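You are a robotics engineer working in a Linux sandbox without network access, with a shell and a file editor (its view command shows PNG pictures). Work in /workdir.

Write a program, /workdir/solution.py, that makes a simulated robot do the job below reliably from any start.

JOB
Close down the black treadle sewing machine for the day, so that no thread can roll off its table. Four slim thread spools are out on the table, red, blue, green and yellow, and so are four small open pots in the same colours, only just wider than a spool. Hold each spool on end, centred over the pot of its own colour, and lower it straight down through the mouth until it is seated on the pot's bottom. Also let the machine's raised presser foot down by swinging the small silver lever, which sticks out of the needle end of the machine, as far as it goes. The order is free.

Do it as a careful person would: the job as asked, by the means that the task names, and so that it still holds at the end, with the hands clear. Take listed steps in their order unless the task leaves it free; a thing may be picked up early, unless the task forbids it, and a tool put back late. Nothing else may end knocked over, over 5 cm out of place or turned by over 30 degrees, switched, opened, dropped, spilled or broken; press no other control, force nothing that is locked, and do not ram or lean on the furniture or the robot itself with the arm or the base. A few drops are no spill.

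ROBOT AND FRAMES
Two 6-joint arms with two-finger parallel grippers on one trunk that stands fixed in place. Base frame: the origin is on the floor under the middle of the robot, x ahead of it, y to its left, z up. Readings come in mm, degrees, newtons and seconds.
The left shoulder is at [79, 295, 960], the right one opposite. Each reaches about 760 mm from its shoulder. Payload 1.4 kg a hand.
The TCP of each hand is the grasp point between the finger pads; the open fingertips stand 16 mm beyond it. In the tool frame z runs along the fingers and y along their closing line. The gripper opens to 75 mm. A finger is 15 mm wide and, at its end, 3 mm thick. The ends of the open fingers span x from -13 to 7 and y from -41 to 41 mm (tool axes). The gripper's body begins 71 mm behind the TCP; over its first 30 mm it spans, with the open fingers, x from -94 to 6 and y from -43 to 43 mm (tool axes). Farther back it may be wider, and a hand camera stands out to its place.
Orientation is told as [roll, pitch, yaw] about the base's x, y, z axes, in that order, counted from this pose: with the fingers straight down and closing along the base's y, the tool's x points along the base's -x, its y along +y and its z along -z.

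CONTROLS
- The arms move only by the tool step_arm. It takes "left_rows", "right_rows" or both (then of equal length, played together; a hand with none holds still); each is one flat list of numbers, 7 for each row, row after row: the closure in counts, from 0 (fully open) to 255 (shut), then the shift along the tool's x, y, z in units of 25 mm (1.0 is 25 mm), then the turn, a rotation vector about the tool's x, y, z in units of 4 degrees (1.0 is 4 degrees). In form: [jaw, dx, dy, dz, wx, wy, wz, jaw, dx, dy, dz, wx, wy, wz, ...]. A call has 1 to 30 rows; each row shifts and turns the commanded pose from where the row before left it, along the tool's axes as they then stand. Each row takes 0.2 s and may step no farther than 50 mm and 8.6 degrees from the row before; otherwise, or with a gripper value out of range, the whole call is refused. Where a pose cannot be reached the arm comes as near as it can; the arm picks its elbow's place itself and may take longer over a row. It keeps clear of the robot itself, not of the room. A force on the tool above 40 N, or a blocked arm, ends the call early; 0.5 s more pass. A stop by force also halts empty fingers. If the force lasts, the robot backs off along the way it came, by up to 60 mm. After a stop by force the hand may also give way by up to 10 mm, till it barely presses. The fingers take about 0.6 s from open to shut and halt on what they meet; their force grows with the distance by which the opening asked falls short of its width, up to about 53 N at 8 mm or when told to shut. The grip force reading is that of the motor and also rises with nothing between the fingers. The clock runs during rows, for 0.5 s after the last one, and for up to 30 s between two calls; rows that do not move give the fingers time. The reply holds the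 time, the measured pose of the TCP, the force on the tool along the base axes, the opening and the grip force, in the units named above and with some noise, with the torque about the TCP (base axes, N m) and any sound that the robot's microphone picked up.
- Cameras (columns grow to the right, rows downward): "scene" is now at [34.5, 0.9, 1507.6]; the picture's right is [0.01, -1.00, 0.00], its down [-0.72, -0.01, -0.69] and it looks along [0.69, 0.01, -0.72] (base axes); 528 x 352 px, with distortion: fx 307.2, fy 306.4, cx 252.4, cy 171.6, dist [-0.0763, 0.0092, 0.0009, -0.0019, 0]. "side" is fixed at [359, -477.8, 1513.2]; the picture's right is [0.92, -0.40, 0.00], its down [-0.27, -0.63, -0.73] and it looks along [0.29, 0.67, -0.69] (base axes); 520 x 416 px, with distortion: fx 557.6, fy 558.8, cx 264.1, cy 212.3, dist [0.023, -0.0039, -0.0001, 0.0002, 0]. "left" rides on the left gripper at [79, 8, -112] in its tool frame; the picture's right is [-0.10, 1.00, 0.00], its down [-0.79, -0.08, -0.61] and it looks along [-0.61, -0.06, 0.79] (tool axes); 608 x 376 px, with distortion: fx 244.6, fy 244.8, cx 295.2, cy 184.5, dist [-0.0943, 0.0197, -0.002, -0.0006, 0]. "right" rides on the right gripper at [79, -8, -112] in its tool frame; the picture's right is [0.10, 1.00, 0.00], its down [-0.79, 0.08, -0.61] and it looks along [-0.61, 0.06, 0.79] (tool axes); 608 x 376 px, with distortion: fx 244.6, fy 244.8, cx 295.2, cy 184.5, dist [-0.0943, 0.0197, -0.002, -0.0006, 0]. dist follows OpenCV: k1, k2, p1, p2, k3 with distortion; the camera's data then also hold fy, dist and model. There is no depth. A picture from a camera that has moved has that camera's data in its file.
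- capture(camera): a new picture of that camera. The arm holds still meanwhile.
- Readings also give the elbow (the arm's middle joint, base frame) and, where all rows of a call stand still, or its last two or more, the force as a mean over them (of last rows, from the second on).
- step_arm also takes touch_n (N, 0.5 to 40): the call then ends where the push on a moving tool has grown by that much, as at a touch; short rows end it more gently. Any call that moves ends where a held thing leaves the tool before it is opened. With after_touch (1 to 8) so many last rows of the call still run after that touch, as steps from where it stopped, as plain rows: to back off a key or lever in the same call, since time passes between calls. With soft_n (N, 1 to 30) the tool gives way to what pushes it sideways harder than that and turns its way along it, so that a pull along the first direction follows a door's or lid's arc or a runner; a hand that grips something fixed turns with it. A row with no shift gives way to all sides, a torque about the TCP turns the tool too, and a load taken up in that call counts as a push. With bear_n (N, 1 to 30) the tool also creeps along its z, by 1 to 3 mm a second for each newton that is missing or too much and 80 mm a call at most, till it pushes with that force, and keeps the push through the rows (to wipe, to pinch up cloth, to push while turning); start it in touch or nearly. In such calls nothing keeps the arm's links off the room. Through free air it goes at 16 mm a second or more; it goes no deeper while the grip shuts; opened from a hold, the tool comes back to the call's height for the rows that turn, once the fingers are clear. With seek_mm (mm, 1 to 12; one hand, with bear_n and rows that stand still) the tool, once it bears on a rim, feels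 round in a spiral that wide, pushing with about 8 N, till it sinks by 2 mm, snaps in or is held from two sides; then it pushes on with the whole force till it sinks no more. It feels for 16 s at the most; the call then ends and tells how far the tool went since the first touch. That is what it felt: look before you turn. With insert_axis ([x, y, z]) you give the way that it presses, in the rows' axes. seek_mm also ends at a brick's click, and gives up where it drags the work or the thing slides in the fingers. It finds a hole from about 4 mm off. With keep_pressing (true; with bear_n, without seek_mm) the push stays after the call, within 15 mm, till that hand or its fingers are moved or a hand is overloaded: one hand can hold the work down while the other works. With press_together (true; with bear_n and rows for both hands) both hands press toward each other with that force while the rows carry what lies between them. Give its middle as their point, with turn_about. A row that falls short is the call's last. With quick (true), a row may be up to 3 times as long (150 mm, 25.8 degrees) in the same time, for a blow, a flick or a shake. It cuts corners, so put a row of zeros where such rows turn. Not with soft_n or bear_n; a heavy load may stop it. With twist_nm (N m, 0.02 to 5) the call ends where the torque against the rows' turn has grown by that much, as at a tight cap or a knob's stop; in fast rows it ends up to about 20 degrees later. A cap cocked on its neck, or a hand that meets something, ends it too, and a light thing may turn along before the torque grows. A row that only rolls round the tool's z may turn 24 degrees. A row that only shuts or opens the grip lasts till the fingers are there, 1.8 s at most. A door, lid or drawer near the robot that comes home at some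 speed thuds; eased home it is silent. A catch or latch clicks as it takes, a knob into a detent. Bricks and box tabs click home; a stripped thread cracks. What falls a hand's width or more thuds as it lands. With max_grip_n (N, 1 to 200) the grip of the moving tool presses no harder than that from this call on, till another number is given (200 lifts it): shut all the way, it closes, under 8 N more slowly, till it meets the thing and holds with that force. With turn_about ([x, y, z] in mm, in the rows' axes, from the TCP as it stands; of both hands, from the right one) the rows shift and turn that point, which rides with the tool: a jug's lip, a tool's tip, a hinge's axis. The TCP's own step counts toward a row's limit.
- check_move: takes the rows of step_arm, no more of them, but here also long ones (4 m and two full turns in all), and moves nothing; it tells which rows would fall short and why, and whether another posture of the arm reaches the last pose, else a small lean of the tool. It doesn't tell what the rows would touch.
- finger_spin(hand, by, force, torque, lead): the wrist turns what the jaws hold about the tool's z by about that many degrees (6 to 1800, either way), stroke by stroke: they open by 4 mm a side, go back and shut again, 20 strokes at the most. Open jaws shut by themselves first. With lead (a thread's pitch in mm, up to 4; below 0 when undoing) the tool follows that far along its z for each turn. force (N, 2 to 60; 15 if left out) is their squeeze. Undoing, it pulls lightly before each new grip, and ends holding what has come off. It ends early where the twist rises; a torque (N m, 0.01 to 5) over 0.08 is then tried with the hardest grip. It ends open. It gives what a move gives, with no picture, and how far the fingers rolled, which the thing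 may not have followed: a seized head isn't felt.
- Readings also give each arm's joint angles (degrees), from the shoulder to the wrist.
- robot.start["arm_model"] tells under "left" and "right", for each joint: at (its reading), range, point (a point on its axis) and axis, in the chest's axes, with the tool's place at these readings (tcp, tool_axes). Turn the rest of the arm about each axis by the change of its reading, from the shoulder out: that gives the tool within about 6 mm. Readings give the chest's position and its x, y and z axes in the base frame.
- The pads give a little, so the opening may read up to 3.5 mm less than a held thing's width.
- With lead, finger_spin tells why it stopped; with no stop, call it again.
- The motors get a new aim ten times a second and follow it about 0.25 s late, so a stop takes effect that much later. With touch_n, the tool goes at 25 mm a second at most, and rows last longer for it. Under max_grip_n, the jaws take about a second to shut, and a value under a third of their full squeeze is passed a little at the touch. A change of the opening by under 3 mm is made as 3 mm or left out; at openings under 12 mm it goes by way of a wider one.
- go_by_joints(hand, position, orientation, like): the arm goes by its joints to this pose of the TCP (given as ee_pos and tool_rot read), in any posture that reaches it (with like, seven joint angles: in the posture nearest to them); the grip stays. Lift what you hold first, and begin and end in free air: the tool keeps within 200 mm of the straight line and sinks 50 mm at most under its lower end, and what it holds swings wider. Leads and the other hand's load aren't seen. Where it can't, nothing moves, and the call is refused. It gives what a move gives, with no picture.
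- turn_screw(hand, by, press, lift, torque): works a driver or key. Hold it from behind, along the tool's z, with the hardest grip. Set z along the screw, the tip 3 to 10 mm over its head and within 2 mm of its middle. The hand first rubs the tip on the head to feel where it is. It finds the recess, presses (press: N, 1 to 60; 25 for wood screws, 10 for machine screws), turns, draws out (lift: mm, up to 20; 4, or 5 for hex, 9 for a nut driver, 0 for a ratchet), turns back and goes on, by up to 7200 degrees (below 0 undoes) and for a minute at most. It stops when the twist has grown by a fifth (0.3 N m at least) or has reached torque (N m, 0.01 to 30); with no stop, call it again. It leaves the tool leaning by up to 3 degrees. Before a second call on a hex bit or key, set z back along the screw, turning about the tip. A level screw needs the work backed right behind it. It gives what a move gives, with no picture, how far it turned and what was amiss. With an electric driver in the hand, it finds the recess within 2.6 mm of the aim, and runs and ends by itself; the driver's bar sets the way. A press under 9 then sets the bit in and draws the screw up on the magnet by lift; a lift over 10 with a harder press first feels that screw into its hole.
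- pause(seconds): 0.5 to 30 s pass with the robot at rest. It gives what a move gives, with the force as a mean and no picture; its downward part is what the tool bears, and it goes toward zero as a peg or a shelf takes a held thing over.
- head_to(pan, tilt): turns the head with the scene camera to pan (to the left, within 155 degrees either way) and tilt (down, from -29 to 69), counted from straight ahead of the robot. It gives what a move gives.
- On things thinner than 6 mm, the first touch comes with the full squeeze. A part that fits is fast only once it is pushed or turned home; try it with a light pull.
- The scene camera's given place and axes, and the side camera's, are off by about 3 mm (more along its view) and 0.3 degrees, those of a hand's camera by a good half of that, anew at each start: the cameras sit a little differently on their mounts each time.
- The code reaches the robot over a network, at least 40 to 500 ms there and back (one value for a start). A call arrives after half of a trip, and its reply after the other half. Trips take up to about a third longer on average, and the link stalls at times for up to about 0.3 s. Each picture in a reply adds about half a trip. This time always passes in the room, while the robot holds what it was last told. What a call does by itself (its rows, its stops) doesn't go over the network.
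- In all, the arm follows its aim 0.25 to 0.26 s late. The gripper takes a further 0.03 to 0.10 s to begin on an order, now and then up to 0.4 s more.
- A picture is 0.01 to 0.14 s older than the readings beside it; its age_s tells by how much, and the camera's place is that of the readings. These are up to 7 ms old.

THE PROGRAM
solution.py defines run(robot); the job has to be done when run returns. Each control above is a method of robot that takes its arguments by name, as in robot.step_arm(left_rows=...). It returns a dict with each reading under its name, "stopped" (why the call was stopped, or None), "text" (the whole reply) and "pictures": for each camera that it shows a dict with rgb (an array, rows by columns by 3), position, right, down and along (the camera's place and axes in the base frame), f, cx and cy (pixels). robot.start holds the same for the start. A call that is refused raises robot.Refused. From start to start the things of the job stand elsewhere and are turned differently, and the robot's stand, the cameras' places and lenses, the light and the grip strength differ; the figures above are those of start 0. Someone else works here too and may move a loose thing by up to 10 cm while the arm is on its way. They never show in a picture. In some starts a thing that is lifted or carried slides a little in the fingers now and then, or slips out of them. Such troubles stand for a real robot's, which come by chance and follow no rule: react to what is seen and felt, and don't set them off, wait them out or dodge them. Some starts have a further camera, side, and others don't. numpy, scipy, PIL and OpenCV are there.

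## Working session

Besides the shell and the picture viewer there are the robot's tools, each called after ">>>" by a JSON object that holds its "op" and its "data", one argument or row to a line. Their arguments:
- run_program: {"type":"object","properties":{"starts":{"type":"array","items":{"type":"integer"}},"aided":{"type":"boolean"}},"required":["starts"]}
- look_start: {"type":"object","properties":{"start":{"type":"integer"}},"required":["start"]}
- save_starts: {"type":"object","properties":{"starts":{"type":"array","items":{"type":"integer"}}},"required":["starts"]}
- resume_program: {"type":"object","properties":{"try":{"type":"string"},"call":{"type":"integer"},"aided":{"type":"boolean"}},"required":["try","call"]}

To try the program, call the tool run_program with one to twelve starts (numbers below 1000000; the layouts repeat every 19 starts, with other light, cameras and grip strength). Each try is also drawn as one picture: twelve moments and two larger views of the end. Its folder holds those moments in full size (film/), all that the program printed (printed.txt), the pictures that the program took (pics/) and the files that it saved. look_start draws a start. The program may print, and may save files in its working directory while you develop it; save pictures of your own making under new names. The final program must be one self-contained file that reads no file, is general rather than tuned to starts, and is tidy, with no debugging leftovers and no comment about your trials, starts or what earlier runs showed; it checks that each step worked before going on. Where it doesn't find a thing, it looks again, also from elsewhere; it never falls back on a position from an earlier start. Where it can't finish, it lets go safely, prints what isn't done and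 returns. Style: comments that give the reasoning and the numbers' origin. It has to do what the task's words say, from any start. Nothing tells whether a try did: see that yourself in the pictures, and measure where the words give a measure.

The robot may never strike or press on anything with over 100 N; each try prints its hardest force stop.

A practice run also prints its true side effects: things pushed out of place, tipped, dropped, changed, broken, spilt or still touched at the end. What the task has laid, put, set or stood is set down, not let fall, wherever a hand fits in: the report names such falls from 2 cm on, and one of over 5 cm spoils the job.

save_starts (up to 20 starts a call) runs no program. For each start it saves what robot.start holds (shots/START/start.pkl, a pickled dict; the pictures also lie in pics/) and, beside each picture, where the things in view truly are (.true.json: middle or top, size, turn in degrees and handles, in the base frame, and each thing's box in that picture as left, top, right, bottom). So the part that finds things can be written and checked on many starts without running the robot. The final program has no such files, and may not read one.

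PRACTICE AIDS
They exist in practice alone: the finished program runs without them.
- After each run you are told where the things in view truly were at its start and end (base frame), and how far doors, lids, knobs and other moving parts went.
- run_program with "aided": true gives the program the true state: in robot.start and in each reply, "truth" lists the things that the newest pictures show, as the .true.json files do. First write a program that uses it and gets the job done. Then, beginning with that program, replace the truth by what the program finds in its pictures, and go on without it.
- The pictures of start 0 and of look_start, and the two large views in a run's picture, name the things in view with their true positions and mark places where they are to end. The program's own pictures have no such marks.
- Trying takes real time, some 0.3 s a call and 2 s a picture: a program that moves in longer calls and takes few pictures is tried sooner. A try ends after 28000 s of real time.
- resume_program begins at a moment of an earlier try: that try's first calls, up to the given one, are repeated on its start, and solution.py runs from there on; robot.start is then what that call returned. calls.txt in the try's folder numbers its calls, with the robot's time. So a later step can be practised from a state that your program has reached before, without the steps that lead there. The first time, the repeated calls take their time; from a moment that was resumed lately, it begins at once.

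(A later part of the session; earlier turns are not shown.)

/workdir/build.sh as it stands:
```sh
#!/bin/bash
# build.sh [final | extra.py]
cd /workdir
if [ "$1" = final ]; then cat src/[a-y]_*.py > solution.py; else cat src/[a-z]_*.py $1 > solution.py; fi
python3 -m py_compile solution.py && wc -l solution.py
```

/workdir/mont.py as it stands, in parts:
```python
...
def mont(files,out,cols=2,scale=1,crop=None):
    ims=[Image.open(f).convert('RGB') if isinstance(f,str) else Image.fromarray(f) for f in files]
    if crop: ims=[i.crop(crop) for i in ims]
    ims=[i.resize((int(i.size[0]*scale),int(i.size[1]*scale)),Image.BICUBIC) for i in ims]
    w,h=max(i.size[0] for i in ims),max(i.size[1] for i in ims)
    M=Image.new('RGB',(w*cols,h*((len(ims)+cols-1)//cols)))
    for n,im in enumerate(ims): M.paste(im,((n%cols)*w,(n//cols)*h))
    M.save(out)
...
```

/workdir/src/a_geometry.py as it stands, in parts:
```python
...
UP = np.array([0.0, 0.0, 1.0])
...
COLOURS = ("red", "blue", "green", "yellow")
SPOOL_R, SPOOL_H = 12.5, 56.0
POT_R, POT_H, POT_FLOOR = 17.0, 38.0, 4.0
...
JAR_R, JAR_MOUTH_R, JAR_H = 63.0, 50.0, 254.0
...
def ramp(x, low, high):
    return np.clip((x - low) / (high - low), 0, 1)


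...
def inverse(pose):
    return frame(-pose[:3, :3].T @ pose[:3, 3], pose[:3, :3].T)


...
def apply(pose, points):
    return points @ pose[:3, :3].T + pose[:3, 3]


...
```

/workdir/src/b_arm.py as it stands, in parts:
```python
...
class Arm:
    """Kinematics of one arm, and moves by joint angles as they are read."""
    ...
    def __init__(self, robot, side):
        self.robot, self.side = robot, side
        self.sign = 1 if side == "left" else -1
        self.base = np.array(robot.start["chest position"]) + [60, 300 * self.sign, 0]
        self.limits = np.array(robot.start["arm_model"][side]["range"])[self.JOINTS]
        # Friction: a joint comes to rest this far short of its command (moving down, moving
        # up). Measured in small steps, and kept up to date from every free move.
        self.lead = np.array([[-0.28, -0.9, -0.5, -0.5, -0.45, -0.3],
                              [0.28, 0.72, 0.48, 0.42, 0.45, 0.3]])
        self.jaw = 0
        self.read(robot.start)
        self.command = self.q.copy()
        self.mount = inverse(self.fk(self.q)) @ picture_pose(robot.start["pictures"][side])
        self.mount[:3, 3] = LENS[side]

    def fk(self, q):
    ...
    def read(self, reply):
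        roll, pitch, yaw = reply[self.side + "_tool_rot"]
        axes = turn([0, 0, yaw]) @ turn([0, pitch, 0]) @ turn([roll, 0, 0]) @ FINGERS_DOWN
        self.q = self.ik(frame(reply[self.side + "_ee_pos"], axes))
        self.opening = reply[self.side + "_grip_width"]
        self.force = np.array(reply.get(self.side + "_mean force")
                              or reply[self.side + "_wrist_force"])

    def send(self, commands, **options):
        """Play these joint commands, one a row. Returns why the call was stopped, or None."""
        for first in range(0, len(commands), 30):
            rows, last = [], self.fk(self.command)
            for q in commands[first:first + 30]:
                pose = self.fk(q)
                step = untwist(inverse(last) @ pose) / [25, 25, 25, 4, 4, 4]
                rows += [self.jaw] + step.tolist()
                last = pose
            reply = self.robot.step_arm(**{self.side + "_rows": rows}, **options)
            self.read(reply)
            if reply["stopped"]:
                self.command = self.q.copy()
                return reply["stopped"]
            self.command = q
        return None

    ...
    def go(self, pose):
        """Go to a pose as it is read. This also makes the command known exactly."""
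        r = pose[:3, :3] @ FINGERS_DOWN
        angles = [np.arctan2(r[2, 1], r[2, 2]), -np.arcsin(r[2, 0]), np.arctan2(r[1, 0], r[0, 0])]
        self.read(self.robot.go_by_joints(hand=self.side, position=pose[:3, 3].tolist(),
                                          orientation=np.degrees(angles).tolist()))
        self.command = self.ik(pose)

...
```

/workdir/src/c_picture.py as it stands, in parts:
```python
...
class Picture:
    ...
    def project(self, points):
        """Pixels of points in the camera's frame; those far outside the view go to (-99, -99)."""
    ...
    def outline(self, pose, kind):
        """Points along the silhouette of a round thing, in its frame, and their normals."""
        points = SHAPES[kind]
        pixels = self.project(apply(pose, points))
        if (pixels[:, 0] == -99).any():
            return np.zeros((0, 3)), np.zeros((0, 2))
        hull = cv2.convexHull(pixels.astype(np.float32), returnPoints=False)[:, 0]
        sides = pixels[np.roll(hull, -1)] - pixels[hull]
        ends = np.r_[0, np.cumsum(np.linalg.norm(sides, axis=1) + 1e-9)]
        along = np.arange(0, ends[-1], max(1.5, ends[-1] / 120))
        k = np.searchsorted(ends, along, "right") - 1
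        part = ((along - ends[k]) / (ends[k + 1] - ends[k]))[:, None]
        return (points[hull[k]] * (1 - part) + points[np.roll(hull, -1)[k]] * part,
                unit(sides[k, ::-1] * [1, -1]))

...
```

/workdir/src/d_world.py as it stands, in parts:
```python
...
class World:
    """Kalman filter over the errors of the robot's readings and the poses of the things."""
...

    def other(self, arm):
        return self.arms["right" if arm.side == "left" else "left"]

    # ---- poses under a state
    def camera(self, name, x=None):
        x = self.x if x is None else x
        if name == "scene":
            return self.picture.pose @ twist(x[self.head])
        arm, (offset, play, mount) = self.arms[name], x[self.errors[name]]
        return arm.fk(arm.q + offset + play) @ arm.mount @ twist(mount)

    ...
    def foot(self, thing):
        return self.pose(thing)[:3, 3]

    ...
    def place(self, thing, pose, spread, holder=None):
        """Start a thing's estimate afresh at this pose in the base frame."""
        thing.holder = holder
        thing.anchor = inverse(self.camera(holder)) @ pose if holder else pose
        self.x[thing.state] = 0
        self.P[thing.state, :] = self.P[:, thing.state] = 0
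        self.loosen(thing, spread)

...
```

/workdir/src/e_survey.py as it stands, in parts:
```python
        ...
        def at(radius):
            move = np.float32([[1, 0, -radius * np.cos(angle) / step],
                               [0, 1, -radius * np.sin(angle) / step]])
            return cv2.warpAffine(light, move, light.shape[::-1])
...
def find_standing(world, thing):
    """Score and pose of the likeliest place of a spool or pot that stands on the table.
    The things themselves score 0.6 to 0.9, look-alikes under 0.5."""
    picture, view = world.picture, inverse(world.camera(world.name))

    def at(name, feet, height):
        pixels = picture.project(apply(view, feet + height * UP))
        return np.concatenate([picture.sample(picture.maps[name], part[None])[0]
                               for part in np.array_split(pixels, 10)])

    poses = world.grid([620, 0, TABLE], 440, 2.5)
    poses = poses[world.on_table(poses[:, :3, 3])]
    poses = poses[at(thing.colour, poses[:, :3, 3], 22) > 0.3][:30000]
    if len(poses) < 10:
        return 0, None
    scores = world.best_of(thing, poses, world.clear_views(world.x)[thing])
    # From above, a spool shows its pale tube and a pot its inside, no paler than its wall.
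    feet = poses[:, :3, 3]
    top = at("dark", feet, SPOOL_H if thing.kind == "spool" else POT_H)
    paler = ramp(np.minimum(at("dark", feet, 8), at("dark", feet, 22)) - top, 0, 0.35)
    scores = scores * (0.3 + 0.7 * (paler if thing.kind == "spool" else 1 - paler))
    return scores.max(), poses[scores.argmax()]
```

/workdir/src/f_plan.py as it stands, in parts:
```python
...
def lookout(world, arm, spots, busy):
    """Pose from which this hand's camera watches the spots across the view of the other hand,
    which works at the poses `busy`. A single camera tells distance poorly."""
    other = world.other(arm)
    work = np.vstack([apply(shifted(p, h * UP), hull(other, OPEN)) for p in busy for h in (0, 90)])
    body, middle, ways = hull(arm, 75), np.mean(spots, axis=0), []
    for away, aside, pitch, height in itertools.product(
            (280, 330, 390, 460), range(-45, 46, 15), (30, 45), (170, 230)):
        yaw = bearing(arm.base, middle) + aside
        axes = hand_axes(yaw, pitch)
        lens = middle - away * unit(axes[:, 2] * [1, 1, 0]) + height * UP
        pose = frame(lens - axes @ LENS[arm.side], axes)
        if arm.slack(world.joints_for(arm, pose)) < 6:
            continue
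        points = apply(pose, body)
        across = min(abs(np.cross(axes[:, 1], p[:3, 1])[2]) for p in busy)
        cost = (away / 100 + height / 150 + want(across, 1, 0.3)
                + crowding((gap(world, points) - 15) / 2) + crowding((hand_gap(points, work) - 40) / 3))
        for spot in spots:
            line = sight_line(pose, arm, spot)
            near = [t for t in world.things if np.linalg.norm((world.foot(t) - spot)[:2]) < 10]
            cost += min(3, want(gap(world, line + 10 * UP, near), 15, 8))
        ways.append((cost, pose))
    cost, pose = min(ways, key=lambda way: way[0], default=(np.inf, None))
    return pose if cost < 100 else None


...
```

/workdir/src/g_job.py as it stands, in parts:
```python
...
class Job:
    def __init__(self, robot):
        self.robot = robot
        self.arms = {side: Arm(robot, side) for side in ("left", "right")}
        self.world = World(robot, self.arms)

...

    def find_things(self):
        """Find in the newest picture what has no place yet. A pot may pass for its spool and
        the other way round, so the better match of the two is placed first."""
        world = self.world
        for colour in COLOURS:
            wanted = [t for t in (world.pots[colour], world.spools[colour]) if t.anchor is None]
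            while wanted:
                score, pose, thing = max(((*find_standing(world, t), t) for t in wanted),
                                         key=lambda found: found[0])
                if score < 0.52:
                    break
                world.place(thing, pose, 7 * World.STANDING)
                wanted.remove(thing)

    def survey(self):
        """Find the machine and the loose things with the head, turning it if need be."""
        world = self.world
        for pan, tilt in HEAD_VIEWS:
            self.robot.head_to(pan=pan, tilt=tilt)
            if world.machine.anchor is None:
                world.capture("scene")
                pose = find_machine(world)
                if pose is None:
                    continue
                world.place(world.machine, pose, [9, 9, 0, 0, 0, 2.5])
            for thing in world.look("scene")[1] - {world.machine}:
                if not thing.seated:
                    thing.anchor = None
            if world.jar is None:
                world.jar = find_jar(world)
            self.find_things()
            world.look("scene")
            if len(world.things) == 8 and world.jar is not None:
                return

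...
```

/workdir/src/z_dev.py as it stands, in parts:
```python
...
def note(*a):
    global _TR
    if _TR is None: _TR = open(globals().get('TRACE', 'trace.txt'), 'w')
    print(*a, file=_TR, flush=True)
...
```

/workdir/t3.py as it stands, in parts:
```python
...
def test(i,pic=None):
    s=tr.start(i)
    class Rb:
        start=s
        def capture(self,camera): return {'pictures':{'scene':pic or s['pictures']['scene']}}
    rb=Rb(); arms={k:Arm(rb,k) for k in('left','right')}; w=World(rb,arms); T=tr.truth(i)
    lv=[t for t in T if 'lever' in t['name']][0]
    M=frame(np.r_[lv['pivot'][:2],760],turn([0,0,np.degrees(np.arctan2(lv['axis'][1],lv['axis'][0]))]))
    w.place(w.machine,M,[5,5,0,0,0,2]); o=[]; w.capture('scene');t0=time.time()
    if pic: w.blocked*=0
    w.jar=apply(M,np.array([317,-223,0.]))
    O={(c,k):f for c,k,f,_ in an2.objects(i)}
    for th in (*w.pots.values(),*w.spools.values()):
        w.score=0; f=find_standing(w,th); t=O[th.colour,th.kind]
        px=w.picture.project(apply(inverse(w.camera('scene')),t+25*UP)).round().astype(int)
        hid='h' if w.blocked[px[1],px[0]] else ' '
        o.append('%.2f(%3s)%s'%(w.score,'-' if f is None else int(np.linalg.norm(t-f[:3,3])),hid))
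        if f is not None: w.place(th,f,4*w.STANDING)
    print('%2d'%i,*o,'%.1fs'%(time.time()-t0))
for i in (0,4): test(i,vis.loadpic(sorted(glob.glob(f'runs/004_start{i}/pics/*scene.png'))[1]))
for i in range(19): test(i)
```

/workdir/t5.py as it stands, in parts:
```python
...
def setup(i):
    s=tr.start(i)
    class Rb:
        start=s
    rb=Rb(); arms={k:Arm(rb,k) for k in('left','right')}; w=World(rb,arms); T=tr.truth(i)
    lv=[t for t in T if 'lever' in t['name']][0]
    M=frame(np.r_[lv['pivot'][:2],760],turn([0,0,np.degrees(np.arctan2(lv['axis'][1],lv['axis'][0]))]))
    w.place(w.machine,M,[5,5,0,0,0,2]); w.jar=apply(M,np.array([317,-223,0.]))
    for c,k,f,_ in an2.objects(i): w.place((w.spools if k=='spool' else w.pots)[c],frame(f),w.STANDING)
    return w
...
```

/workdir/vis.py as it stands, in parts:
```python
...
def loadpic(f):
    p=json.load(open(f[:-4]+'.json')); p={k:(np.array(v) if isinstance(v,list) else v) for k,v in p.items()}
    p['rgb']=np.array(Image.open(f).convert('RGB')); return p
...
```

```bash
cd /workdir; cat runs/006_start0/trace.txt; wc -l src/*
```

```text
1 go_b L 0  t2 [250.0, 481.2, 1050.0] F [2.6, -1.4, -0.3] w 75.0 0.0 
2 go_b R 0  t3 [301.6, -330.0, 1002.7] F [2.0, 2.0, 3.1] w 75.0 0.0 
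== survey
3 head R 0 {'pan': 0, 'tilt': 50} t4 [299.7, -329.7, 1000.4] F [1.3, 1.7, 1.1] w 75.0 0.1 
5 LOOK scene M80/80 0.0s
6 LOOK scene rs21/23 bs21/23 gs21/21 ys22/22 rp30/34 bp18/27 gp31/31 yp29/29 M80/80 MOVED ['bs'] 0.2s
   est rs[463.3 160.1 760. ] bs[489.6  61.4 760. ] gs[608.1  84.6 760. ] ys[ 662.6 -112.5  760. ] rp[440.6 112.3 760. ] bp[ 870.3 -198.7  760. ] gp[576.3  11.5 760. ] yp[738.1 -56.8 760. ] M [723.4 224.3 760. ] jar [ 784. -156.  760.]
7 step R 21  t13 [416.9, -136.0, 905.6] F [-2.5, -0.8, -1.7] w 75.0 0.0 
8 LOOK right rs21/21 bs?25/62 gs36/39 ys49/52 rp52/52 bp!22/83 gp72/73 yp61/63 M70/71 MOVED ['bs'] dcam [-2.5 -0.4  9.   0.9 -0.6 -2.5] 0.6s
== take left green spool -21.5 35 ['left', 'right']
9 step L 3  t16 [250.1, 480.7, 1049.6] F [2.12, 1.11, 2.4] w 44.1 0.0 
10 step L 30  t22 [529.8, 124.6, 918.5] F [-5.1, 3.3, -1.0] w 44.1 0.0 
11 step L 4  t24 [529.4, 112.4, 914.5] F [-4.8, 2.6, -0.6] w 44.1 0.2 
Traceback (most recent call last):
  File "solution.py", line 1281, in run
    try: (globals().get('EXPERIMENT') or Job.run)(Job(Spy(robot)))
         ~~~~~~~~~~~~~~~~~~~~~~~~~~~~~~~~~~~~~~~~^^^^^^^^^^^^^^^^^
  File "solution.py", line 1198, in run
    self.store_next([c for c in COLOURS if not self.world.spools[c].seated])
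    ~~~~~~~~~~~~~~~^^^^^^^^^^^^^^^^^^^^^^^^^^^^^^^^^^^^^^^^^^^^^^^^^^^^^^^^^
  File "solution.py", line 1190, in store_next
    self.take(arm, spool, take_yaw, pitch, eyes)
    ~~~~~~~~~^^^^^^^^^^^^^^^^^^^^^^^^^^^^^^^^^^^
  File "solution.py", line 1273, in g
    try: return f(self, *a, **k)
                ~^^^^^^^^^^^^^^^
  File "solution.py", line 1132, in take
    watch(eyes[:1])
    ~~~~~^^^^^^^^^^
  File "solution.py", line 1124, in watch
    self.watch(names, [spool])
    ~~~~~~~~~~^^^^^^^^^^^^^^^^
  File "solution.py", line 1075, in watch
    seen = set().union(*(self.world.look(name)[0] for name in names))
  File "solution.py", line 1075, in <genexpr>
    seen = set().union(*(self.world.look(name)[0] for name in names))
                         ~~~~~~~~~~~~~~~^^^^^^
  File "solution.py", line 1255, in _dlook
    seen, missing = _look(self, name)
                    ~~~~~^^^^^^^^^^^^
  File "solution.py", line 732, in look
    x, P, _ = self.fit([t for t in things if t not in missing], x, (4, 2.5, 2))
              ~~~~~~~~^^^^^^^^^^^^^^^^^^^^^^^^^^^^^^^^^^^^^^^^^^^^^^^^^^^^^^^^^
  File "solution.py", line 623, in fit
    in self.contours(thing, pose, views[thing])]
       ~~~~~~~~~~~~~^^^^^^^^^^^^^^^^^^^^^^^^^^^
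  File "solution.py", line 596, in contours
    found.append((thing.colour, *picture.outline(pose, thing.kind)))
                                 ~~~~~~~~~~~~~~~^^^^^^^^^^^^^^^^^^
  File "solution.py", line 363, in outline
    part = ((along - ends[k]) / (ends[k + 1] - ends[k]))[:, None]
                                 ~~~~^^^^^^^
IndexError: index 27 is out of bounds for axis 0 with size 27

  136 src/a_geometry.py
  130 src/b_arm.py
  152 src/c_picture.py
  316 src/d_world.py
   78 src/e_survey.py
  214 src/f_plan.py
  178 src/g_job.py
   80 src/z_dev.py
 1284 total
```

```bash
cd /workdir; cat runs/006_start0/pics/008_right.json; echo; python3 - <<'E'
s=open('src/c_picture.py').read()
s=s.replace("along = np.arange(0, ends[-1], max(1.5, ends[-1] / 120))","along = np.linspace(0, ends[-1], min(120, int(ends[-1] / 1.5) + 1), endpoint=False)")
open('src/c_picture.py','w').write(s)
s=open('src/e_survey.py').read()
s=s.replace('''    if len(poses) < 10:
''','''    if world.jar is not None:  # it holds coloured thread, which seems to stand behind it
        eye = inverse(view)[:3, 3]
        rays, jar = (poses[:, :3, 3] - eye)[:, :2], (world.jar - eye)[:2]
        nearest = np.clip(rays @ jar / (rays ** 2).sum(axis=1), 0, 1)[:, None] * rays
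        poses = poses[np.linalg.norm(nearest - jar, axis=1) > JAR_R]
    if len(poses) < 10:
''')
open('src/e_survey.py','w').write(s)
s=open('src/b_arm.py').read()
s=s.replace('''        self.jaw = 0
        self.read(robot.start)
''','''        self.jaw, self.partner = 0, None
        self.read(robot.start)
''')
s=s.replace('''            reply = self.robot.step_arm(**{self.side + "_rows": rows}, **options)
            self.read(reply)
''','''            reply = self.hear(self.robot.step_arm(**{self.side + "_rows": rows}, **options))
''').replace("self.read(self.robot.go_by_joints","self.hear(self.robot.go_by_joints")
s=s.replace('''    def send(self''','''    def hear(self, reply):
        self.read(reply)
        self.partner.read(reply)
        return reply

    def send(self''')
open('src/b_arm.py','w').write(s)
s=open('src/g_job.py').read()
s=s.replace('''        self.arms = {side: Arm(robot, side) for side in ("left", "right")}
''','''        left, right = Arm(robot, "left"), Arm(robot, "right")
        left.partner, right.partner = right, left
        self.arms = {"left": left, "right": right}
''').replace("world.other(arm)","arm.partner").replace("self.robot.head_to(pan=pan, tilt=tilt)",'self.arms["left"].hear(self.robot.head_to(pan=pan, tilt=tilt))')
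open('src/g_job.py','w').write(s)
s=open('src/f_plan.py').read().replace("world.other(arm)","arm.partner"); open('src/f_plan.py','w').write(s)
s=open('src/d_world.py').read()
s=s.replace('''    def other(self, arm):
        return self.arms["right" if arm.side == "left" else "left"]

''','')
open('src/d_world.py','w').write(s)
s=open('t5.py').read().replace("w=World(rb,arms);","w=World(rb,arms); arms['left'].partner=arms['right']; arms['right'].partner=arms['left'];"); open('t5.py','w').write(s)
E
./build.sh; python3 replay.py 006; cat replay.txt
```

```text
1292 solution.py
diverged at 7 step_arm head_to
1 go_b L 0  t2 [250.0, 481.2, 1050.0] F [2.6, -1.4, -0.3] w 75.0 0.0 
2 go_b R 0  t3 [301.6, -330.0, 1002.7] F [2.0, 2.0, 3.1] w 75.0 0.0 
== survey
3 head R 0 {'pan': 0, 'tilt': 50} t4 [299.7, -329.7, 1000.4] F [1.3, 1.7, 1.1] w 75.0 0.1 
5 LOOK scene M80/80 0.0s
6 LOOK scene rs23/24 bs20/22 gs21/21 ys21/22 rp30/34 gp31/31 yp28/29 M80/80 MOVED ['bs'] 0.2s
   est rs[463.8 159.9 760. ] bs[490.7  60.9 760. ] gs[609.   84.2 760. ] ys[ 663.6 -113.2  760. ] rp[441.1 111.9 760. ] gp[577.2  11.  760. ] yp[739.2 -57.7 760. ] M [724.3 224.2 760. ] jar [ 784. -156.  760.]cat: runs/006_start0/pics/008_right.json: No such file or directory
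```

```bash
cd /workdir; ls runs/006_start0/pics; cat runs/006_start0/pics/*right.json | tail -c 600; cat > x.py <<'E'

_fs=find_standing
def find_standing(w,t):
    r=_fs(w,t); print(t.name,'%.2f'%r[0],r[1] is not None and r[1][:3,3])
    p=w.picture; m=p.maps; c=(np.clip(np.stack([m['red']+m['yellow'],m['green']+m['yellow'],m['blue']],-1),0,1)*255).astype(np.uint8)
    from mont import mont
    mont([np.asarray(p.data['rgb'])[130:245,170:310],c[130:245,170:310]],'v/a.png',2,4); print(w.casts['scene'].round(3).tolist())
    return r
E
python3 replay.py 006 99 x.py
```

```text
000_left.json
000_left.png
000_right.json
000_right.png
000_scene.json
000_scene.png
000_side.json
000_side.png
004_scene.json
004_scene.png
005_scene.json
005_scene.png
006_scene.json
006_scene.png
009_right.json
009_right.png
014_left.json
014_left.png
{"position": [186.4, -69.1, 1113.9], "right": [-0.1005, 0.9949, 0.0074], "down": [0.7889, 0.0752, 0.6099], "along": [0.6062, 0.0671, -0.7925], "f": 244.6, "cx": 295.2, "cy": 184.5, "fy": 244.8, "dist": [-0.0943, 0.0197, -0.002, -0.0006, 0], "model": "radial", "age_s": 0.022}{"position": [332.5, -242.4, 930.0], "right": [-0.7906, 0.6088, -0.0657], "down": [0.0276, 0.1426, 0.9894], "along": [0.6118, 0.7804, -0.1296], "f": 244.6, "cx": 295.2, "cy": 184.5, "fy": 244.8, "dist": [-0.0943, 0.0197, -0.002, -0.0006, 0], "model": "radial", "age_s": 0.041}red pot 0.90 [437.5 110.  760. ]
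[0.005, -0.02]
red spool 0.88 [462.5 160.  760. ]
[0.005, -0.02]
red spool 0.88 [462.5 160.  760. ]
[0.005, -0.02]
blue pot 0.74 [492.5  62.5 760. ]
[0.005, -0.02]
blue spool 0.83 [495.   62.5 760. ]
[0.005, -0.02]
blue pot 0.32 [507.5 117.5 760. ]
[0.005, -0.02]
green pot 0.88 [575.  10. 760.]
[0.005, -0.02]
green spool 0.88 [607.5  82.5 760. ]
[0.005, -0.02]
green pot 0.88 [575.  10. 760.]
[0.005, -0.02]
yellow pot 0.83 [735.  -57.5 760. ]
[0.005, -0.02]
yellow spool 0.88 [ 662.5 -115.   760. ]
[0.005, -0.02]
yellow pot 0.83 [735.  -57.5 760. ]
[0.005, -0.02]
diverged at 7 step_arm head_to
```

View /workdir/v/a.png

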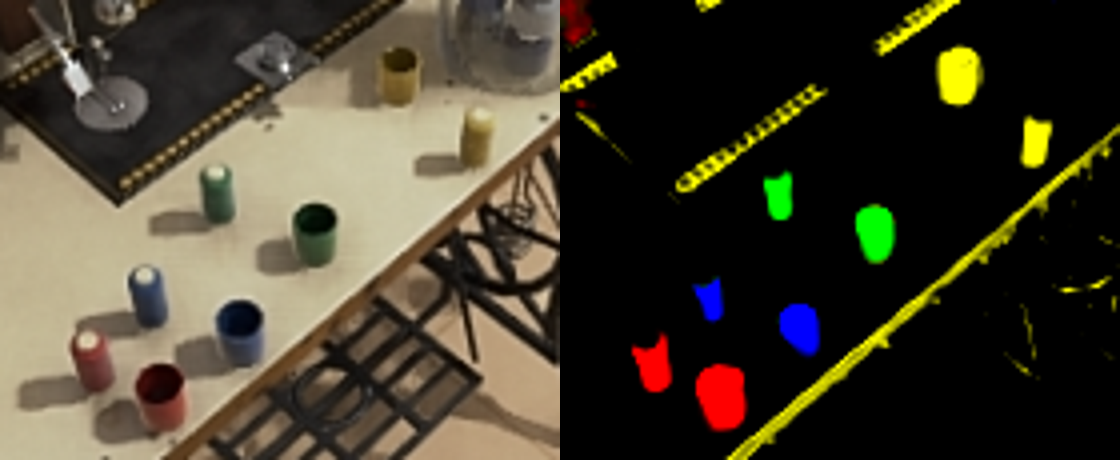

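```bash
cd /workdir; python3 - <<'E'
s=open('src/e_survey.py').read()
old=s[s.index("    # From above, a spool"):s.index("    return scores.max(), poses")]
new='''    # From above, a spool shows an even side and its pale tube, a pot its dark inside.
    wall, upper, mouth, top = (at("dark", poses[:, :3, 3], h) for h in (2, 28, POT_H, SPOOL_H))
    if thing.kind == "spool":
        likeness = ramp(upper - top, 0, 0.35) * ramp(wall - upper, -0.45, -0.15)
    else:
        likeness = ramp(mouth - wall, -0.35, 0)
    scores = scores * (0.3 + 0.7 * likeness)
'''
s=s.replace(old,new)
s+='''

def find_things(world):
    """Find in the newest picture what has no place yet. A pot may pass for its spool and the
    other way round, so both orders of finding them are tried."""
    for colour in COLOURS:
        wanted = [t for t in (world.pots[colour], world.spools[colour]) if t.anchor is None]
        tried = []
        for order in itertools.permutations(wanted):
            found = []
            for thing in order:
                score, pose = find_standing(world, thing)
                if score > 0.52:
                    world.place(thing, pose, 0)
                    found.append((score, thing, pose))
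            tried.append(found)
            for thing in order:
                thing.anchor = None
        for _, thing, pose in max(tried, key=lambda found: sum(f[0] for f in found)):
            world.place(thing, pose, 7 * World.STANDING)
'''
open('src/e_survey.py','w').write(s)
s=open('src/g_job.py').read()
s=s.replace(s[s.index("    def find_things"):s.index("    def survey")],"").replace("self.find_things()","find_things(world)")
open('src/g_job.py','w').write(s)
s=open('t3.py').read()
a=s.index("    for th in (*w.pots"); b=s.index("    print('%2d'")
s=s[:a]+'''    find_things(w)
    for th in (*w.pots.values(),*w.spools.values()):
        t=O[th.colour,th.kind]
        px=w.picture.project(apply(inverse(w.camera('scene')),t+25*UP)).round().astype(int)
        hid='h' if w.blocked[px[1],px[0]] else ' '
        o.append('%.2f(%3s)%s'%(find_standing(w,th)[0],'-' if th.anchor is None else int(np.linalg.norm(t-w.foot(th))),hid))
'''+s[b:]
s=s.replace("for i in range(19)","test(0,vis.loadpic('runs/006_start0/pics/005_scene.png'))\nfor i in range(19)")
open('t3.py','w').write(s)
E
python3 t3.py; ./build.sh
```

```text
 0 0.90(  6)  0.72( 10)  0.89( 11)  0.87( 11)  0.89(  7)  0.74(  8)  0.87(  9)  0.87( 11)  1.1s
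 4 0.90(  1)  0.61(  3)  0.85(  2)  0.86(  3)  0.85(  3)  0.59(  3)  0.81(  3)  0.77(  3)  1.1s
 0 0.90(  6)  0.73( 10)  0.87( 11)  0.83( 11)  0.89(  7)  0.75(  8)  0.88(  9)  0.89( 11)  1.1s
 0 0.90(  6)  0.69( 10)  0.57( 13)  0.00(  -)h 0.89(  7)  0.67( 10)  0.86( 11)  0.00(  -)h 1.0s
 1 0.90(  2)  0.75(  4)  0.89(  2)  0.36(  -)h 0.83(  2)  0.76(  1)  0.83(  2)  0.83(  2)  1.1s
 2 0.90( 11)  0.76( 11)  0.90( 14)  0.26(  -)  0.86( 14)  0.80( 12)  0.87( 12)  0.87( 13)  1.1s
 3 0.90(  5)  0.76(  7)  0.67( 11)  0.70(  9)  0.89(  5)  0.69(  6)  0.78(  8)  0.00(  -)  1.1s
 4 0.90(  4)  0.61(  5)  0.87(  5)  0.80(  3)  0.85(  3)  0.63(  4)  0.83(  3)  0.80(  4)  1.1s
 5 0.90(  2)  0.68(  2)  0.86(  3)  0.28(  -)h 0.88(  2)  0.67(  1)  0.84(  1)  0.09(  -)  1.1s
 6 0.90(  6)  0.73( 10)  0.42(  -)  0.29(  -)h 0.86(  6)  0.71( 10)  0.84( 10)  0.08(  -)  1.1s
 7 0.90(  6)  0.78(  9)  0.87(  8)  0.23(  -)h 0.85(  7)  0.73(  8)  0.79( 11)  0.85(  8)  1.0s
 8 0.90(  4)  0.73(  7)  0.86(  6)  0.24(  -)  0.87(  5)  0.82(  7)  0.86(  7)  0.85(  6)  1.1s
 9 0.90(  4)  0.69(  9)  0.89(  4)  0.33(  -)  0.49(  -)  0.62(  3)  0.83(  5)  0.10(  -)h 1.0s
10 0.88(  3)  0.81( 10)  0.88(  9)  0.20(  -)h 0.88(  6)  0.77(  7)  0.84(  7)  0.21(  -)h 1.1s
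11 0.90(  6)  0.70(  9)  0.82(  5)  0.80(  9)  0.85(  4)  0.76(  5)  0.82(  7)  0.08(  -)  1.1s
12 0.90(  4)  0.72(  6)  0.84(  7)  0.19(  -)h 0.87(  3)  0.80(  5)  0.00(  -)h 0.08(  -)h 1.1s
13 0.90(  4)  0.66(  4)  0.87(  4)  0.86(  6)  0.89(  5)  0.78(  3)  0.85(  4)  0.86(  6)  1.1s
14 0.89(  6)  0.65(  6)  0.74(  7)  0.06(  -)h 0.86(  4)  0.48(  -)  0.67(  8)  0.78(  8)  1.0s
15 0.90(  4)  0.60(  6)  0.33(  -)  0.52(179)h 0.86(  7)  0.56(  4)  0.77(  5)  0.14(  -)h 1.0s
16 0.90(  8)  0.66( 10)  0.85(  5)  0.04(  -)  0.88( 11)  0.75(  9)  0.87( 10)  0.02(  -)  1.0s
17 0.90(  8)  0.70(  7)  0.87(  5)  0.23(  -)h 0.88(  6)  0.61(  4)  0.84(  5)  0.07(  -)  1.0s
18 0.90(  8)  0.65(  9)  0.67( 13)  0.00(  -)h 0.82(  5)  0.72(  9)  0.23(  -)  0.00(  -)h 1.0s
1300 solution.py
```

>>> {"op": "run_program", "data": {
  "starts": [0],
  "aided": true
}}

```text
start 0: the program ran to its end; ended at 47 s after 36 calls; force stops 0; side effects: none; picture: runs/007_start0/film.png
truly, at the start (base frame, mm): thread spool middle [457.0, 155.0, 788.0], turned -41.0 degrees; bead pot middle [434.0, 107.0, 779.0], turned -101.0 degrees; thread spool middle [509.0, 122.0, 788.0], turned -67.0 degrees; bead pot middle [484.0, 57.0, 779.0], turned 20.0 degrees; thread spool middle [601.0, 78.0, 788.0], turned 122.0 degrees; bead pot middle [569.0, 5.0, 779.0], turned -110.0 degrees; thread spool middle [655.0, -121.0, 788.0], turned -65.0 degrees; bead pot middle [731.0, -64.0, 779.0], turned -143.0 degrees; treadle machine foot lever middle [687.0, 194.0, 847.0], turned to 50.0 degrees (shut 0.0, open 50.0); red sash middle [254.0, 347.0, 727.0], its own corners [[176.0, 344.0, 605.0], [292.0, 226.0, 761.0], [386.0, 294.0, 762.0], [258.0, 421.0, 627.0]], 54%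 lying open; tied bundle middle [436.0, 461.0, 798.0], turned -45.0 degrees; treadle machine needle bar middle [718.0, 173.0, 881.0], slid to 0.0 (shut 0.0, open 28.0); rag ball middle [709.0, 328.0, 799.0], turned -45.0 degrees
truly, at the end (base frame, mm): thread spool middle [457.0, 155.0, 788.0], turned -41.0 degrees; bead pot middle [434.0, 107.0, 779.0], turned -101.0 degrees; thread spool middle [509.0, 122.0, 788.0], turned -67.0 degrees; bead pot middle [484.0, 57.0, 779.0], turned 20.0 degrees; thread spool middle [601.0, 78.0, 788.0], turned 122.0 degrees; bead pot middle [569.0, 5.0, 779.0], turned -110.0 degrees; thread spool middle [655.0, -121.0, 788.0], turned -65.0 degrees; bead pot middle [731.0, -64.0, 779.0], turned -143.0 degrees; treadle machine foot lever middle [687.0, 194.0, 847.0], turned to 50.0 degrees (shut 0.0, open 50.0); treadle machine needle bar middle [718.0, 173.0, 881.0], slid to 0.0 (shut 0.0, open 28.0); treadle machine presser foot middle [728.0, 184.0, 787.0], slid to 11.5 (shut 0.0, open 12.0); bobbin middle [767.0, 39.0, 771.0], turned -45.0 degrees; rag ball middle [709.0, 328.0, 799.0], turned -45.0 degrees; thread cop middle [786.0, -135.0, 831.0], turned -45.0 degrees; treadle machine stitch dial middle [868.0, -16.0, 839.0], turned to 0.0 degrees (shut 0.0, open 140.0); thread cop middle [782.0, -135.0, 876.0], turned -45.0 degrees
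truly, parts that move: treadle machine foot lever turns from 0 (shut) to 50 (open) degrees: 50 at the start, 50 to 50 on the way, 50 at the end; treadle machine needle bar slides from 0 (shut) to 28 (open) mm: 0 at the start, 0 to 0 on the way, 0 at the end; treadle machine presser foot slides from 0 (shut) to 12 (open) mm: 11.5 at the start, 11.5 to 11.5 on the way, 11.5 at the end; treadle machine stitch dial turns from 0 (shut) to 140 (open) degrees: 0 at the start, 0 to 0 on the way, 0 at the end
EXC Trouble('the left hand stays 2.5 mm off its aim')
```

```bash
cd /workdir; cut -c1-260 runs/007_start0/trace.txt | head -120
```

```text
1 go_b L 0  t2 [250.2, 481.9, 1050.6] F [3.9, 1.9, 3.7] w 75.0 0.0 
2 go_b R 0  t3 [300.8, -330.3, 1001.6] F [2.2, 0.8, 2.7] w 75.0 0.1 
== survey
3 head R 0 {'pan': 0, 'tilt': 50} t4 [300.8, -330.3, 1001.5] F [1.0, 1.4, 2.4] w 75.0 0.1 
5 LOOK scene M80/80 0.0s
6 LOOK scene rs22/24 bs20/22 gs21/21 ys21/21 rp31/34 bp32/33 gp31/31 yp28/29 M80/80 0.1s
   est rs[462.2 159.4 760. ] bs[513.9 126.7 760. ] gs[606.2  83.8 760. ] ys[ 662.4 -113.8  760. ] rp[439.5 111.6 760. ] bp[489.8  61.3 760. ] gp[576.   10.6 760. ] yp[738.5 -58.8 760. ] M [722.7 223.7 760. ] jar [ 784. -156.  760.]
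7 step R 22  t14 [416.2, -137.4, 905.7] F [-3.0, -0.7, 0.2] w 75.0 0.1 
8 LOOK right rs19/19 bs21/21 gs34/36 ys47/51 rp54/54 bp56/56 gp71/72 yp60/61 M71/71 dcam [-2.   0.5  7.   1.  -0.6 -2.4] 0.3s
== take left green spool -21.6 35 ['left', 'right']
9 step L 3  t16 [250.1, 480.9, 1049.3] F [1.77, 0.31, 0.81] w 44.1 0.0 
10 step L 30  t22 [528.8, 124.8, 918.1] F [-5.1, 2.4, -0.5] w 44.1 0.1 
11 step L 4  t24 [528.8, 111.4, 914.8] F [-3.6, 2.8, -0.5] w 44.1 0.0 
12 LOOK left bs28/32 gs73/77 ys50/52 bp48/48 gp109/111 yp36/38 M80/80 dcam [ 5.5 -0.8 -0.2 -0.4 -0.5 -0.7] 0.3s
13 step L 13  t28 [592.4, 79.6, 870.0] F [-5.1, 2.9, -0.1] w 44.1 0.1 
14 LOOK left gs91/105 ys62/66 gp126/140 yp31/33 M80/80 dcam [ 0.  -1.1  0.4  0.  -0.  -0. ] 0.2s
15 LOOK right rs18/21 bs23/23 gs36/38 ys47/52 rp52/52 bp56/56 gp72/73 yp58/63 M70/71 MOVED ['yp'] dcam [ 0.3  0.1  1.1  0.   0.  -0.1] 0.4s
16 step L 8  t31 [602.8, 74.6, 846.1] F [-0.6, 0.9, 1.2] w 44.1 0.1 
17 LOOK left gs90/106 ys69/73 gp118/140 yp21/21 M80/80 MOVED ['yp'] dcam [-0.3 -0.3 -0.2 -0.  -0.1  0. ] 0.3s
18 LOOK right rs21/22 bs23/23 gs35/38 ys48/52 rp52/52 bp56/56 gp72/74 yp58/64 M67/69 dcam [0.  0.  0.5 0.  0.1 0.1] 0.2s
19 step L 9  t35 [599.7, 74.2, 817.2] F [-1.0, 0.9, 2.1] w 44.1 0.1 
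20 LOOK left bs14/17 gs91/106 ys70/74 bp11/12 gp115/140 M67/67 dcam [-0.6  0.1  0.4 -0.1  0.2  0. ] 0.2s
21 LOOK right rs20/22 bs22/23 gs23/24 ys45/52 rp53/53 bp56/56 gp71/74 yp59/64 M69/70 dcam [-0.2  0.   0.2  0.   0.   0. ] 0.2s
22 step L 3  t37 [599.9, 77.3, 812.8] F [-5.2, 1.3, 0.8] w 44.1 0.1 
23 LOOK left bs22/26 gs94/106 ys69/74 bp16/20 gp121/140 M64/66 dcam [-1.9  0.3 -0.  -0.  -0.3  0. ] 0.2s
24 LOOK right rs21/22 bs23/23 gs19/19 ys46/53 rp53/53 bp56/56 gp72/74 yp59/64 M70/70 dcam [-0.1  0.   0.2  0.   0.  -0. ] 0.2s
25 step L 3  t39 [601.8, 78.9, 814.0] F [5.1, -1.2, -0.9] w 44.1 0.1 
26 LOOK left bs20/23 gs91/106 ys76/76 bp10/13 gp117/140 M67/67 dcam [-0.4 -0.4 -0.2  0.1 -0.1  0. ] 0.2s
27 LOOK right rs22/22 bs23/23 gs22/22 ys48/53 rp53/53 bp50/50 gp71/72 yp57/64 M69/70 dcam [ 0.   0.   0.1  0.1 -0.  -0. ] 0.2s
28 step L 3  t41 [599.5, 79.2, 813.3] F [3.9, -2.9, -1.7] w 44.1 0.0 
29 LOOK left bs22/28 gs91/106 ys70/74 bp18/22 gp115/140 M66/66 dcam [ 0.2 -0.1  0.1 -0.   0.1  0.1] 0.2s
30 LOOK right rs22/22 bs23/23 gs20/20 ys48/53 rp53/53 bp57/57 gp71/72 yp56/64 M69/70 dcam [-0.   0.   0.2  0.   0.  -0. ] 0.2s
31 step L 3  t44 [600.3, 78.9, 813.7] F [0.3, -0.8, -1.4] w 44.1 0.0 
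32 LOOK left bs22/26 gs93/106 ys70/75 bp16/20 gp118/140 M66/66 dcam [-0.1 -0.1  0.  -0.   0.  -0. ] 0.1s
33 LOOK right rs22/22 bs23/23 gs21/21 ys49/53 rp53/53 bp57/57 gp72/72 yp58/64 M69/70 dcam [-0.  -0.   0.1 -0.   0.  -0. ] 0.2s
34 step L 3  t46 [600.6, 77.2, 814.2] F [2.7, -0.7, -1.7] w 44.1 0.0 
35 LOOK left bs16/24 gs94/106 ys71/75 bp11/14 gp119/140 M66/66 dcam [ 0.9 -0.2 -0.1  0.   0.2  0. ] 0.1s
36 LOOK right rs21/21 bs23/23 gs21/22 ys47/52 rp53/53 bp57/57 gp71/72 yp57/64 M68/70 dcam [-0.  -0.1  0.1  0.   0.  -0. ] 0.2s
TROUBLE in take the left hand stays 2.5 mm off its aim
Traceback (most recent call last):
  File "solution.py", line 1297, in run
    try: (globals().get('EXPERIMENT') or Job.run)(Job(Spy(robot)))
         ~~~~~~~~~~~~~~~~~~~~~~~~~~~~~~~~~~~~~~~~^^^^^^^^^^^^^^^^^
  File "solution.py", line 1214, in run
    self.store_next([c for c in COLOURS if not self.world.spools[c].seated])
    ~~~~~~~~~~~~~~~^^^^^^^^^^^^^^^^^^^^^^^^^^^^^^^^^^^^^^^^^^^^^^^^^^^^^^^^^
  File "solution.py", line 1206, in store_next
    self.take(arm, spool, take_yaw, pitch, eyes)
    ~~~~~~~~~^^^^^^^^^^^^^^^^^^^^^^^^^^^^^^^^^^^
  File "solution.py", line 1289, in g
    try: return f(self, *a, **k)
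                ~^^^^^^^^^^^^^^^
  File "solution.py", line 1152, in take
    self.settle(arm, lambda: over(height), lambda: world.tool(arm)[:3, 3], tolerance, watch)
    ~~~~~~~~~~~^^^^^^^^^^^^^^^^^^^^^^^^^^^^^^^^^^^^^^^^^^^^^^^^^^^^^^^^^^^^^^^^^^^^^^^^^^^^^
  File "solution.py", line 1100, in settle
    raise Trouble(f"the {arm.side} hand stays {np.linalg.norm(miss):.1f} mm off its aim")
<run_path>.Trouble: the left hand stays 2.5 mm off its aim
```

```bash
cd /workdir; cat >> src/z_dev.py <<'E'
_follow = Arm.follow
def _dfollow(self, path, **k):
    q0, c0 = self.q.copy(), self.command.copy()
    r = _follow(self, path, **k)
    if globals().get('JOINTS'):
        f = lambda v: ' '.join('%6.2f' % x for x in v)
        note('      want', f(path[-1] - q0), '| got', f(self.q - q0), '| cmd-q', f(self.command - self.q), '| miss', (self.fk(self.q) - self.fk(path[-1]))[:3, 3])
    return r
Arm.follow = _dfollow
E
echo "JOINTS=1" > x.py; python3 replay.py 007 99 x.py; grep -v "LOOK right" replay.txt | cut -c1-220 | sed -n 7,45p
```

```text
EXC Trouble('the left hand stays 2.5 mm off its aim')
   est rs[462.2 159.4 760. ] bs[513.9 126.7 760. ] gs[606.2  83.8 760. ] ys[ 662.4 -113.8  760. ] rp[439.5 111.6 760. ] bp[489.8  61.3 760. ] gp[576.   10.6 760. ] yp[738.5 -58.8 760. ] M [722.7 223.7 760. ] jar [ 784. -
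7 step R 22  t14 [416.2, -137.4, 905.7] F [-3.0, -0.7, 0.2] w 75.0 0.1 
      want  29.14  42.59  -7.89 -31.10 -13.23 -14.56 | got  29.05  42.93  -8.03 -31.23 -13.39 -14.65 | cmd-q   0.37   0.38  -0.36  -0.37  -0.29  -0.21 | miss [ 1.   0.1 -1. ]
== take left green spool -21.6 35 ['left', 'right']
9 step L 3  t16 [250.1, 480.9, 1049.3] F [1.77, 0.31, 0.81] w 44.1 0.0 
10 step L 30  t22 [528.8, 124.8, 918.1] F [-5.1, 2.4, -0.5] w 44.1 0.1 
11 step L 4  t24 [528.8, 111.4, 914.8] F [-3.6, 2.8, -0.5] w 44.1 0.0 
      want  70.19  47.21 -20.30 -35.13  13.81  25.28 | got  70.28  47.23 -20.26 -35.19  14.17  25.52 | cmd-q   0.18   0.70  -0.54  -0.44   0.06   0.07 | miss [ 0.   0.  -0.3]
12 LOOK left bs28/32 gs73/77 ys50/52 bp48/48 gp109/111 yp36/38 M80/80 dcam [ 5.5 -0.8 -0.2 -0.4 -0.5 -0.7] 0.3s
13 step L 13  t28 [592.4, 79.6, 870.0] F [-5.1, 2.9, -0.1] w 44.1 0.1 
      want   0.85  19.87 -23.34   3.81   1.00   0.31 | got   0.82  20.08 -23.80   4.03   0.98   0.26 | cmd-q   0.26   0.50  -0.06   0.20   0.29   0.25 | miss [ 0.9 -0.   0.4]
14 LOOK left gs91/105 ys62/66 gp126/140 yp31/33 M80/80 dcam [ 0.  -1.1  0.4  0.  -0.  -0. ] 0.1s
16 step L 8  t31 [602.8, 74.6, 846.1] F [-0.6, 0.9, 1.2] w 44.1 0.1 
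      want   0.06   3.90  -1.17  -2.77   0.05   0.03 | got   0.10   4.02  -1.73  -2.79   0.16   0.07 | cmd-q   0.20   0.51   0.22  -0.46   0.17   0.18 | miss [ 2.2 -1.   2.2]
17 LOOK left gs90/106 ys69/73 gp118/140 yp21/21 M80/80 MOVED ['yp'] dcam [-0.3 -0.3 -0.2 -0.  -0.1  0. ] 0.2s
19 step L 9  t35 [599.7, 74.2, 817.2] F [-1.0, 0.9, 2.1] w 44.1 0.1 
      want  -0.03   1.61   3.75  -4.93  -0.06   0.03 | got   0.09   1.48   3.77  -4.85  -0.20   0.16 | cmd-q   0.12   0.71   0.46  -0.55  -0.29   0.02 | miss [-0.7 -1.5  1. ]
20 LOOK left bs14/17 gs91/106 ys70/74 bp11/12 gp115/140 M67/67 dcam [-0.6  0.1  0.4 -0.1  0.2  0. ] 0.1s
22 step L 3  t37 [599.9, 77.3, 812.8] F [-5.2, 1.3, 0.8] w 44.1 0.1 
      want  -0.12   0.04   0.16  -0.08  -0.03  -0.26 | got  -0.27   0.43   0.05  -0.08  -0.02  -0.30 | cmd-q  -0.14   0.28   0.59  -0.46  -0.28  -0.26 | miss [ 0.2  1.6 -3.2]
23 LOOK left bs22/26 gs94/106 ys69/74 bp16/20 gp121/140 M64/66 dcam [-1.9  0.3 -0.  -0.  -0.3  0. ] 0.1s
25 step L 3  t39 [601.8, 78.9, 814.0] F [5.1, -1.2, -0.9] w 44.1 0.1 
      want  -0.09  -0.37   0.13  -0.05   0.06   0.05 | got  -0.17  -0.15   0.16  -0.41   0.18   0.10 | cmd-q  -0.14  -1.13   0.44  -0.14   0.13   0.18 | miss [ 1.1  0.8 -1.8]
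26 LOOK left bs20/23 gs91/106 ys76/76 bp10/13 gp117/140 M67/67 dcam [-0.4 -0.4 -0.2  0.1 -0.1  0. ] 0.1s
28 step L 3  t41 [599.5, 79.2, 813.3] F [3.9, -2.9, -1.7] w 44.1 0.0 
      want   0.04  -0.31   0.05   0.26  -0.07  -0.01 | got   0.02  -0.00  -0.08   0.69  -0.08   0.19 | cmd-q  -0.16  -1.21   0.59  -0.09  -0.38  -0.01 | miss [-1.7  0.7 -3. ]
29 LOOK left bs22/28 gs91/106 ys70/74 bp18/22 gp115/140 M66/66 dcam [ 0.2 -0.1  0.1 -0.   0.1  0.1] 0.1s
31 step L 3  t44 [600.3, 78.9, 813.7] F [0.3, -0.8, -1.4] w 44.1 0.0 
      want   0.03  -0.34   0.15  -0.41  -0.07  -0.18 | got  -0.03  -0.09   0.19  -0.41  -0.18  -0.28 | cmd-q  -0.13  -1.15   0.42  -0.36  -0.27  -0.18 | miss [-0.6  0.7 -2.7]
32 LOOK left bs22/26 gs93/106 ys70/75 bp16/20 gp118/140 M66/66 dcam [-0.1 -0.1  0.  -0.   0.  -0. ] 0.1s
34 step L 3  t46 [600.6, 77.2, 814.2] F [2.7, -0.7, -1.7] w 44.1 0.0 
      want   0.06  -0.27  -0.04   0.01   0.08   0.06 | got   0.18  -0.06   0.12  -0.36   0.15   0.06 | cmd-q   0.13  -1.11   0.29   0.00   0.13   0.22 | miss [-0.3 -1.  -2.3]
35 LOOK left bs16/24 gs94/106 ys71/75 bp11/14 gp119/140 M66/66 dcam [ 0.9 -0.2 -0.1  0.   0.2  0. ] 0.1s
TROUBLE in take the left hand stays 2.5 mm off its aim
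Traceback (most recent call last):
  File "solution.py", line 1297, in run
    try: (globals().get('EXPERIMENT') or Job.run)(Job(Spy(robot)))
         ~~~~~~~~~~~~~~~~~~~~~~~~~~~~~~~~~~~~~~~~^^^^^^^^^^^^^^^^^
  File "solution.py", line 1214, in run
```

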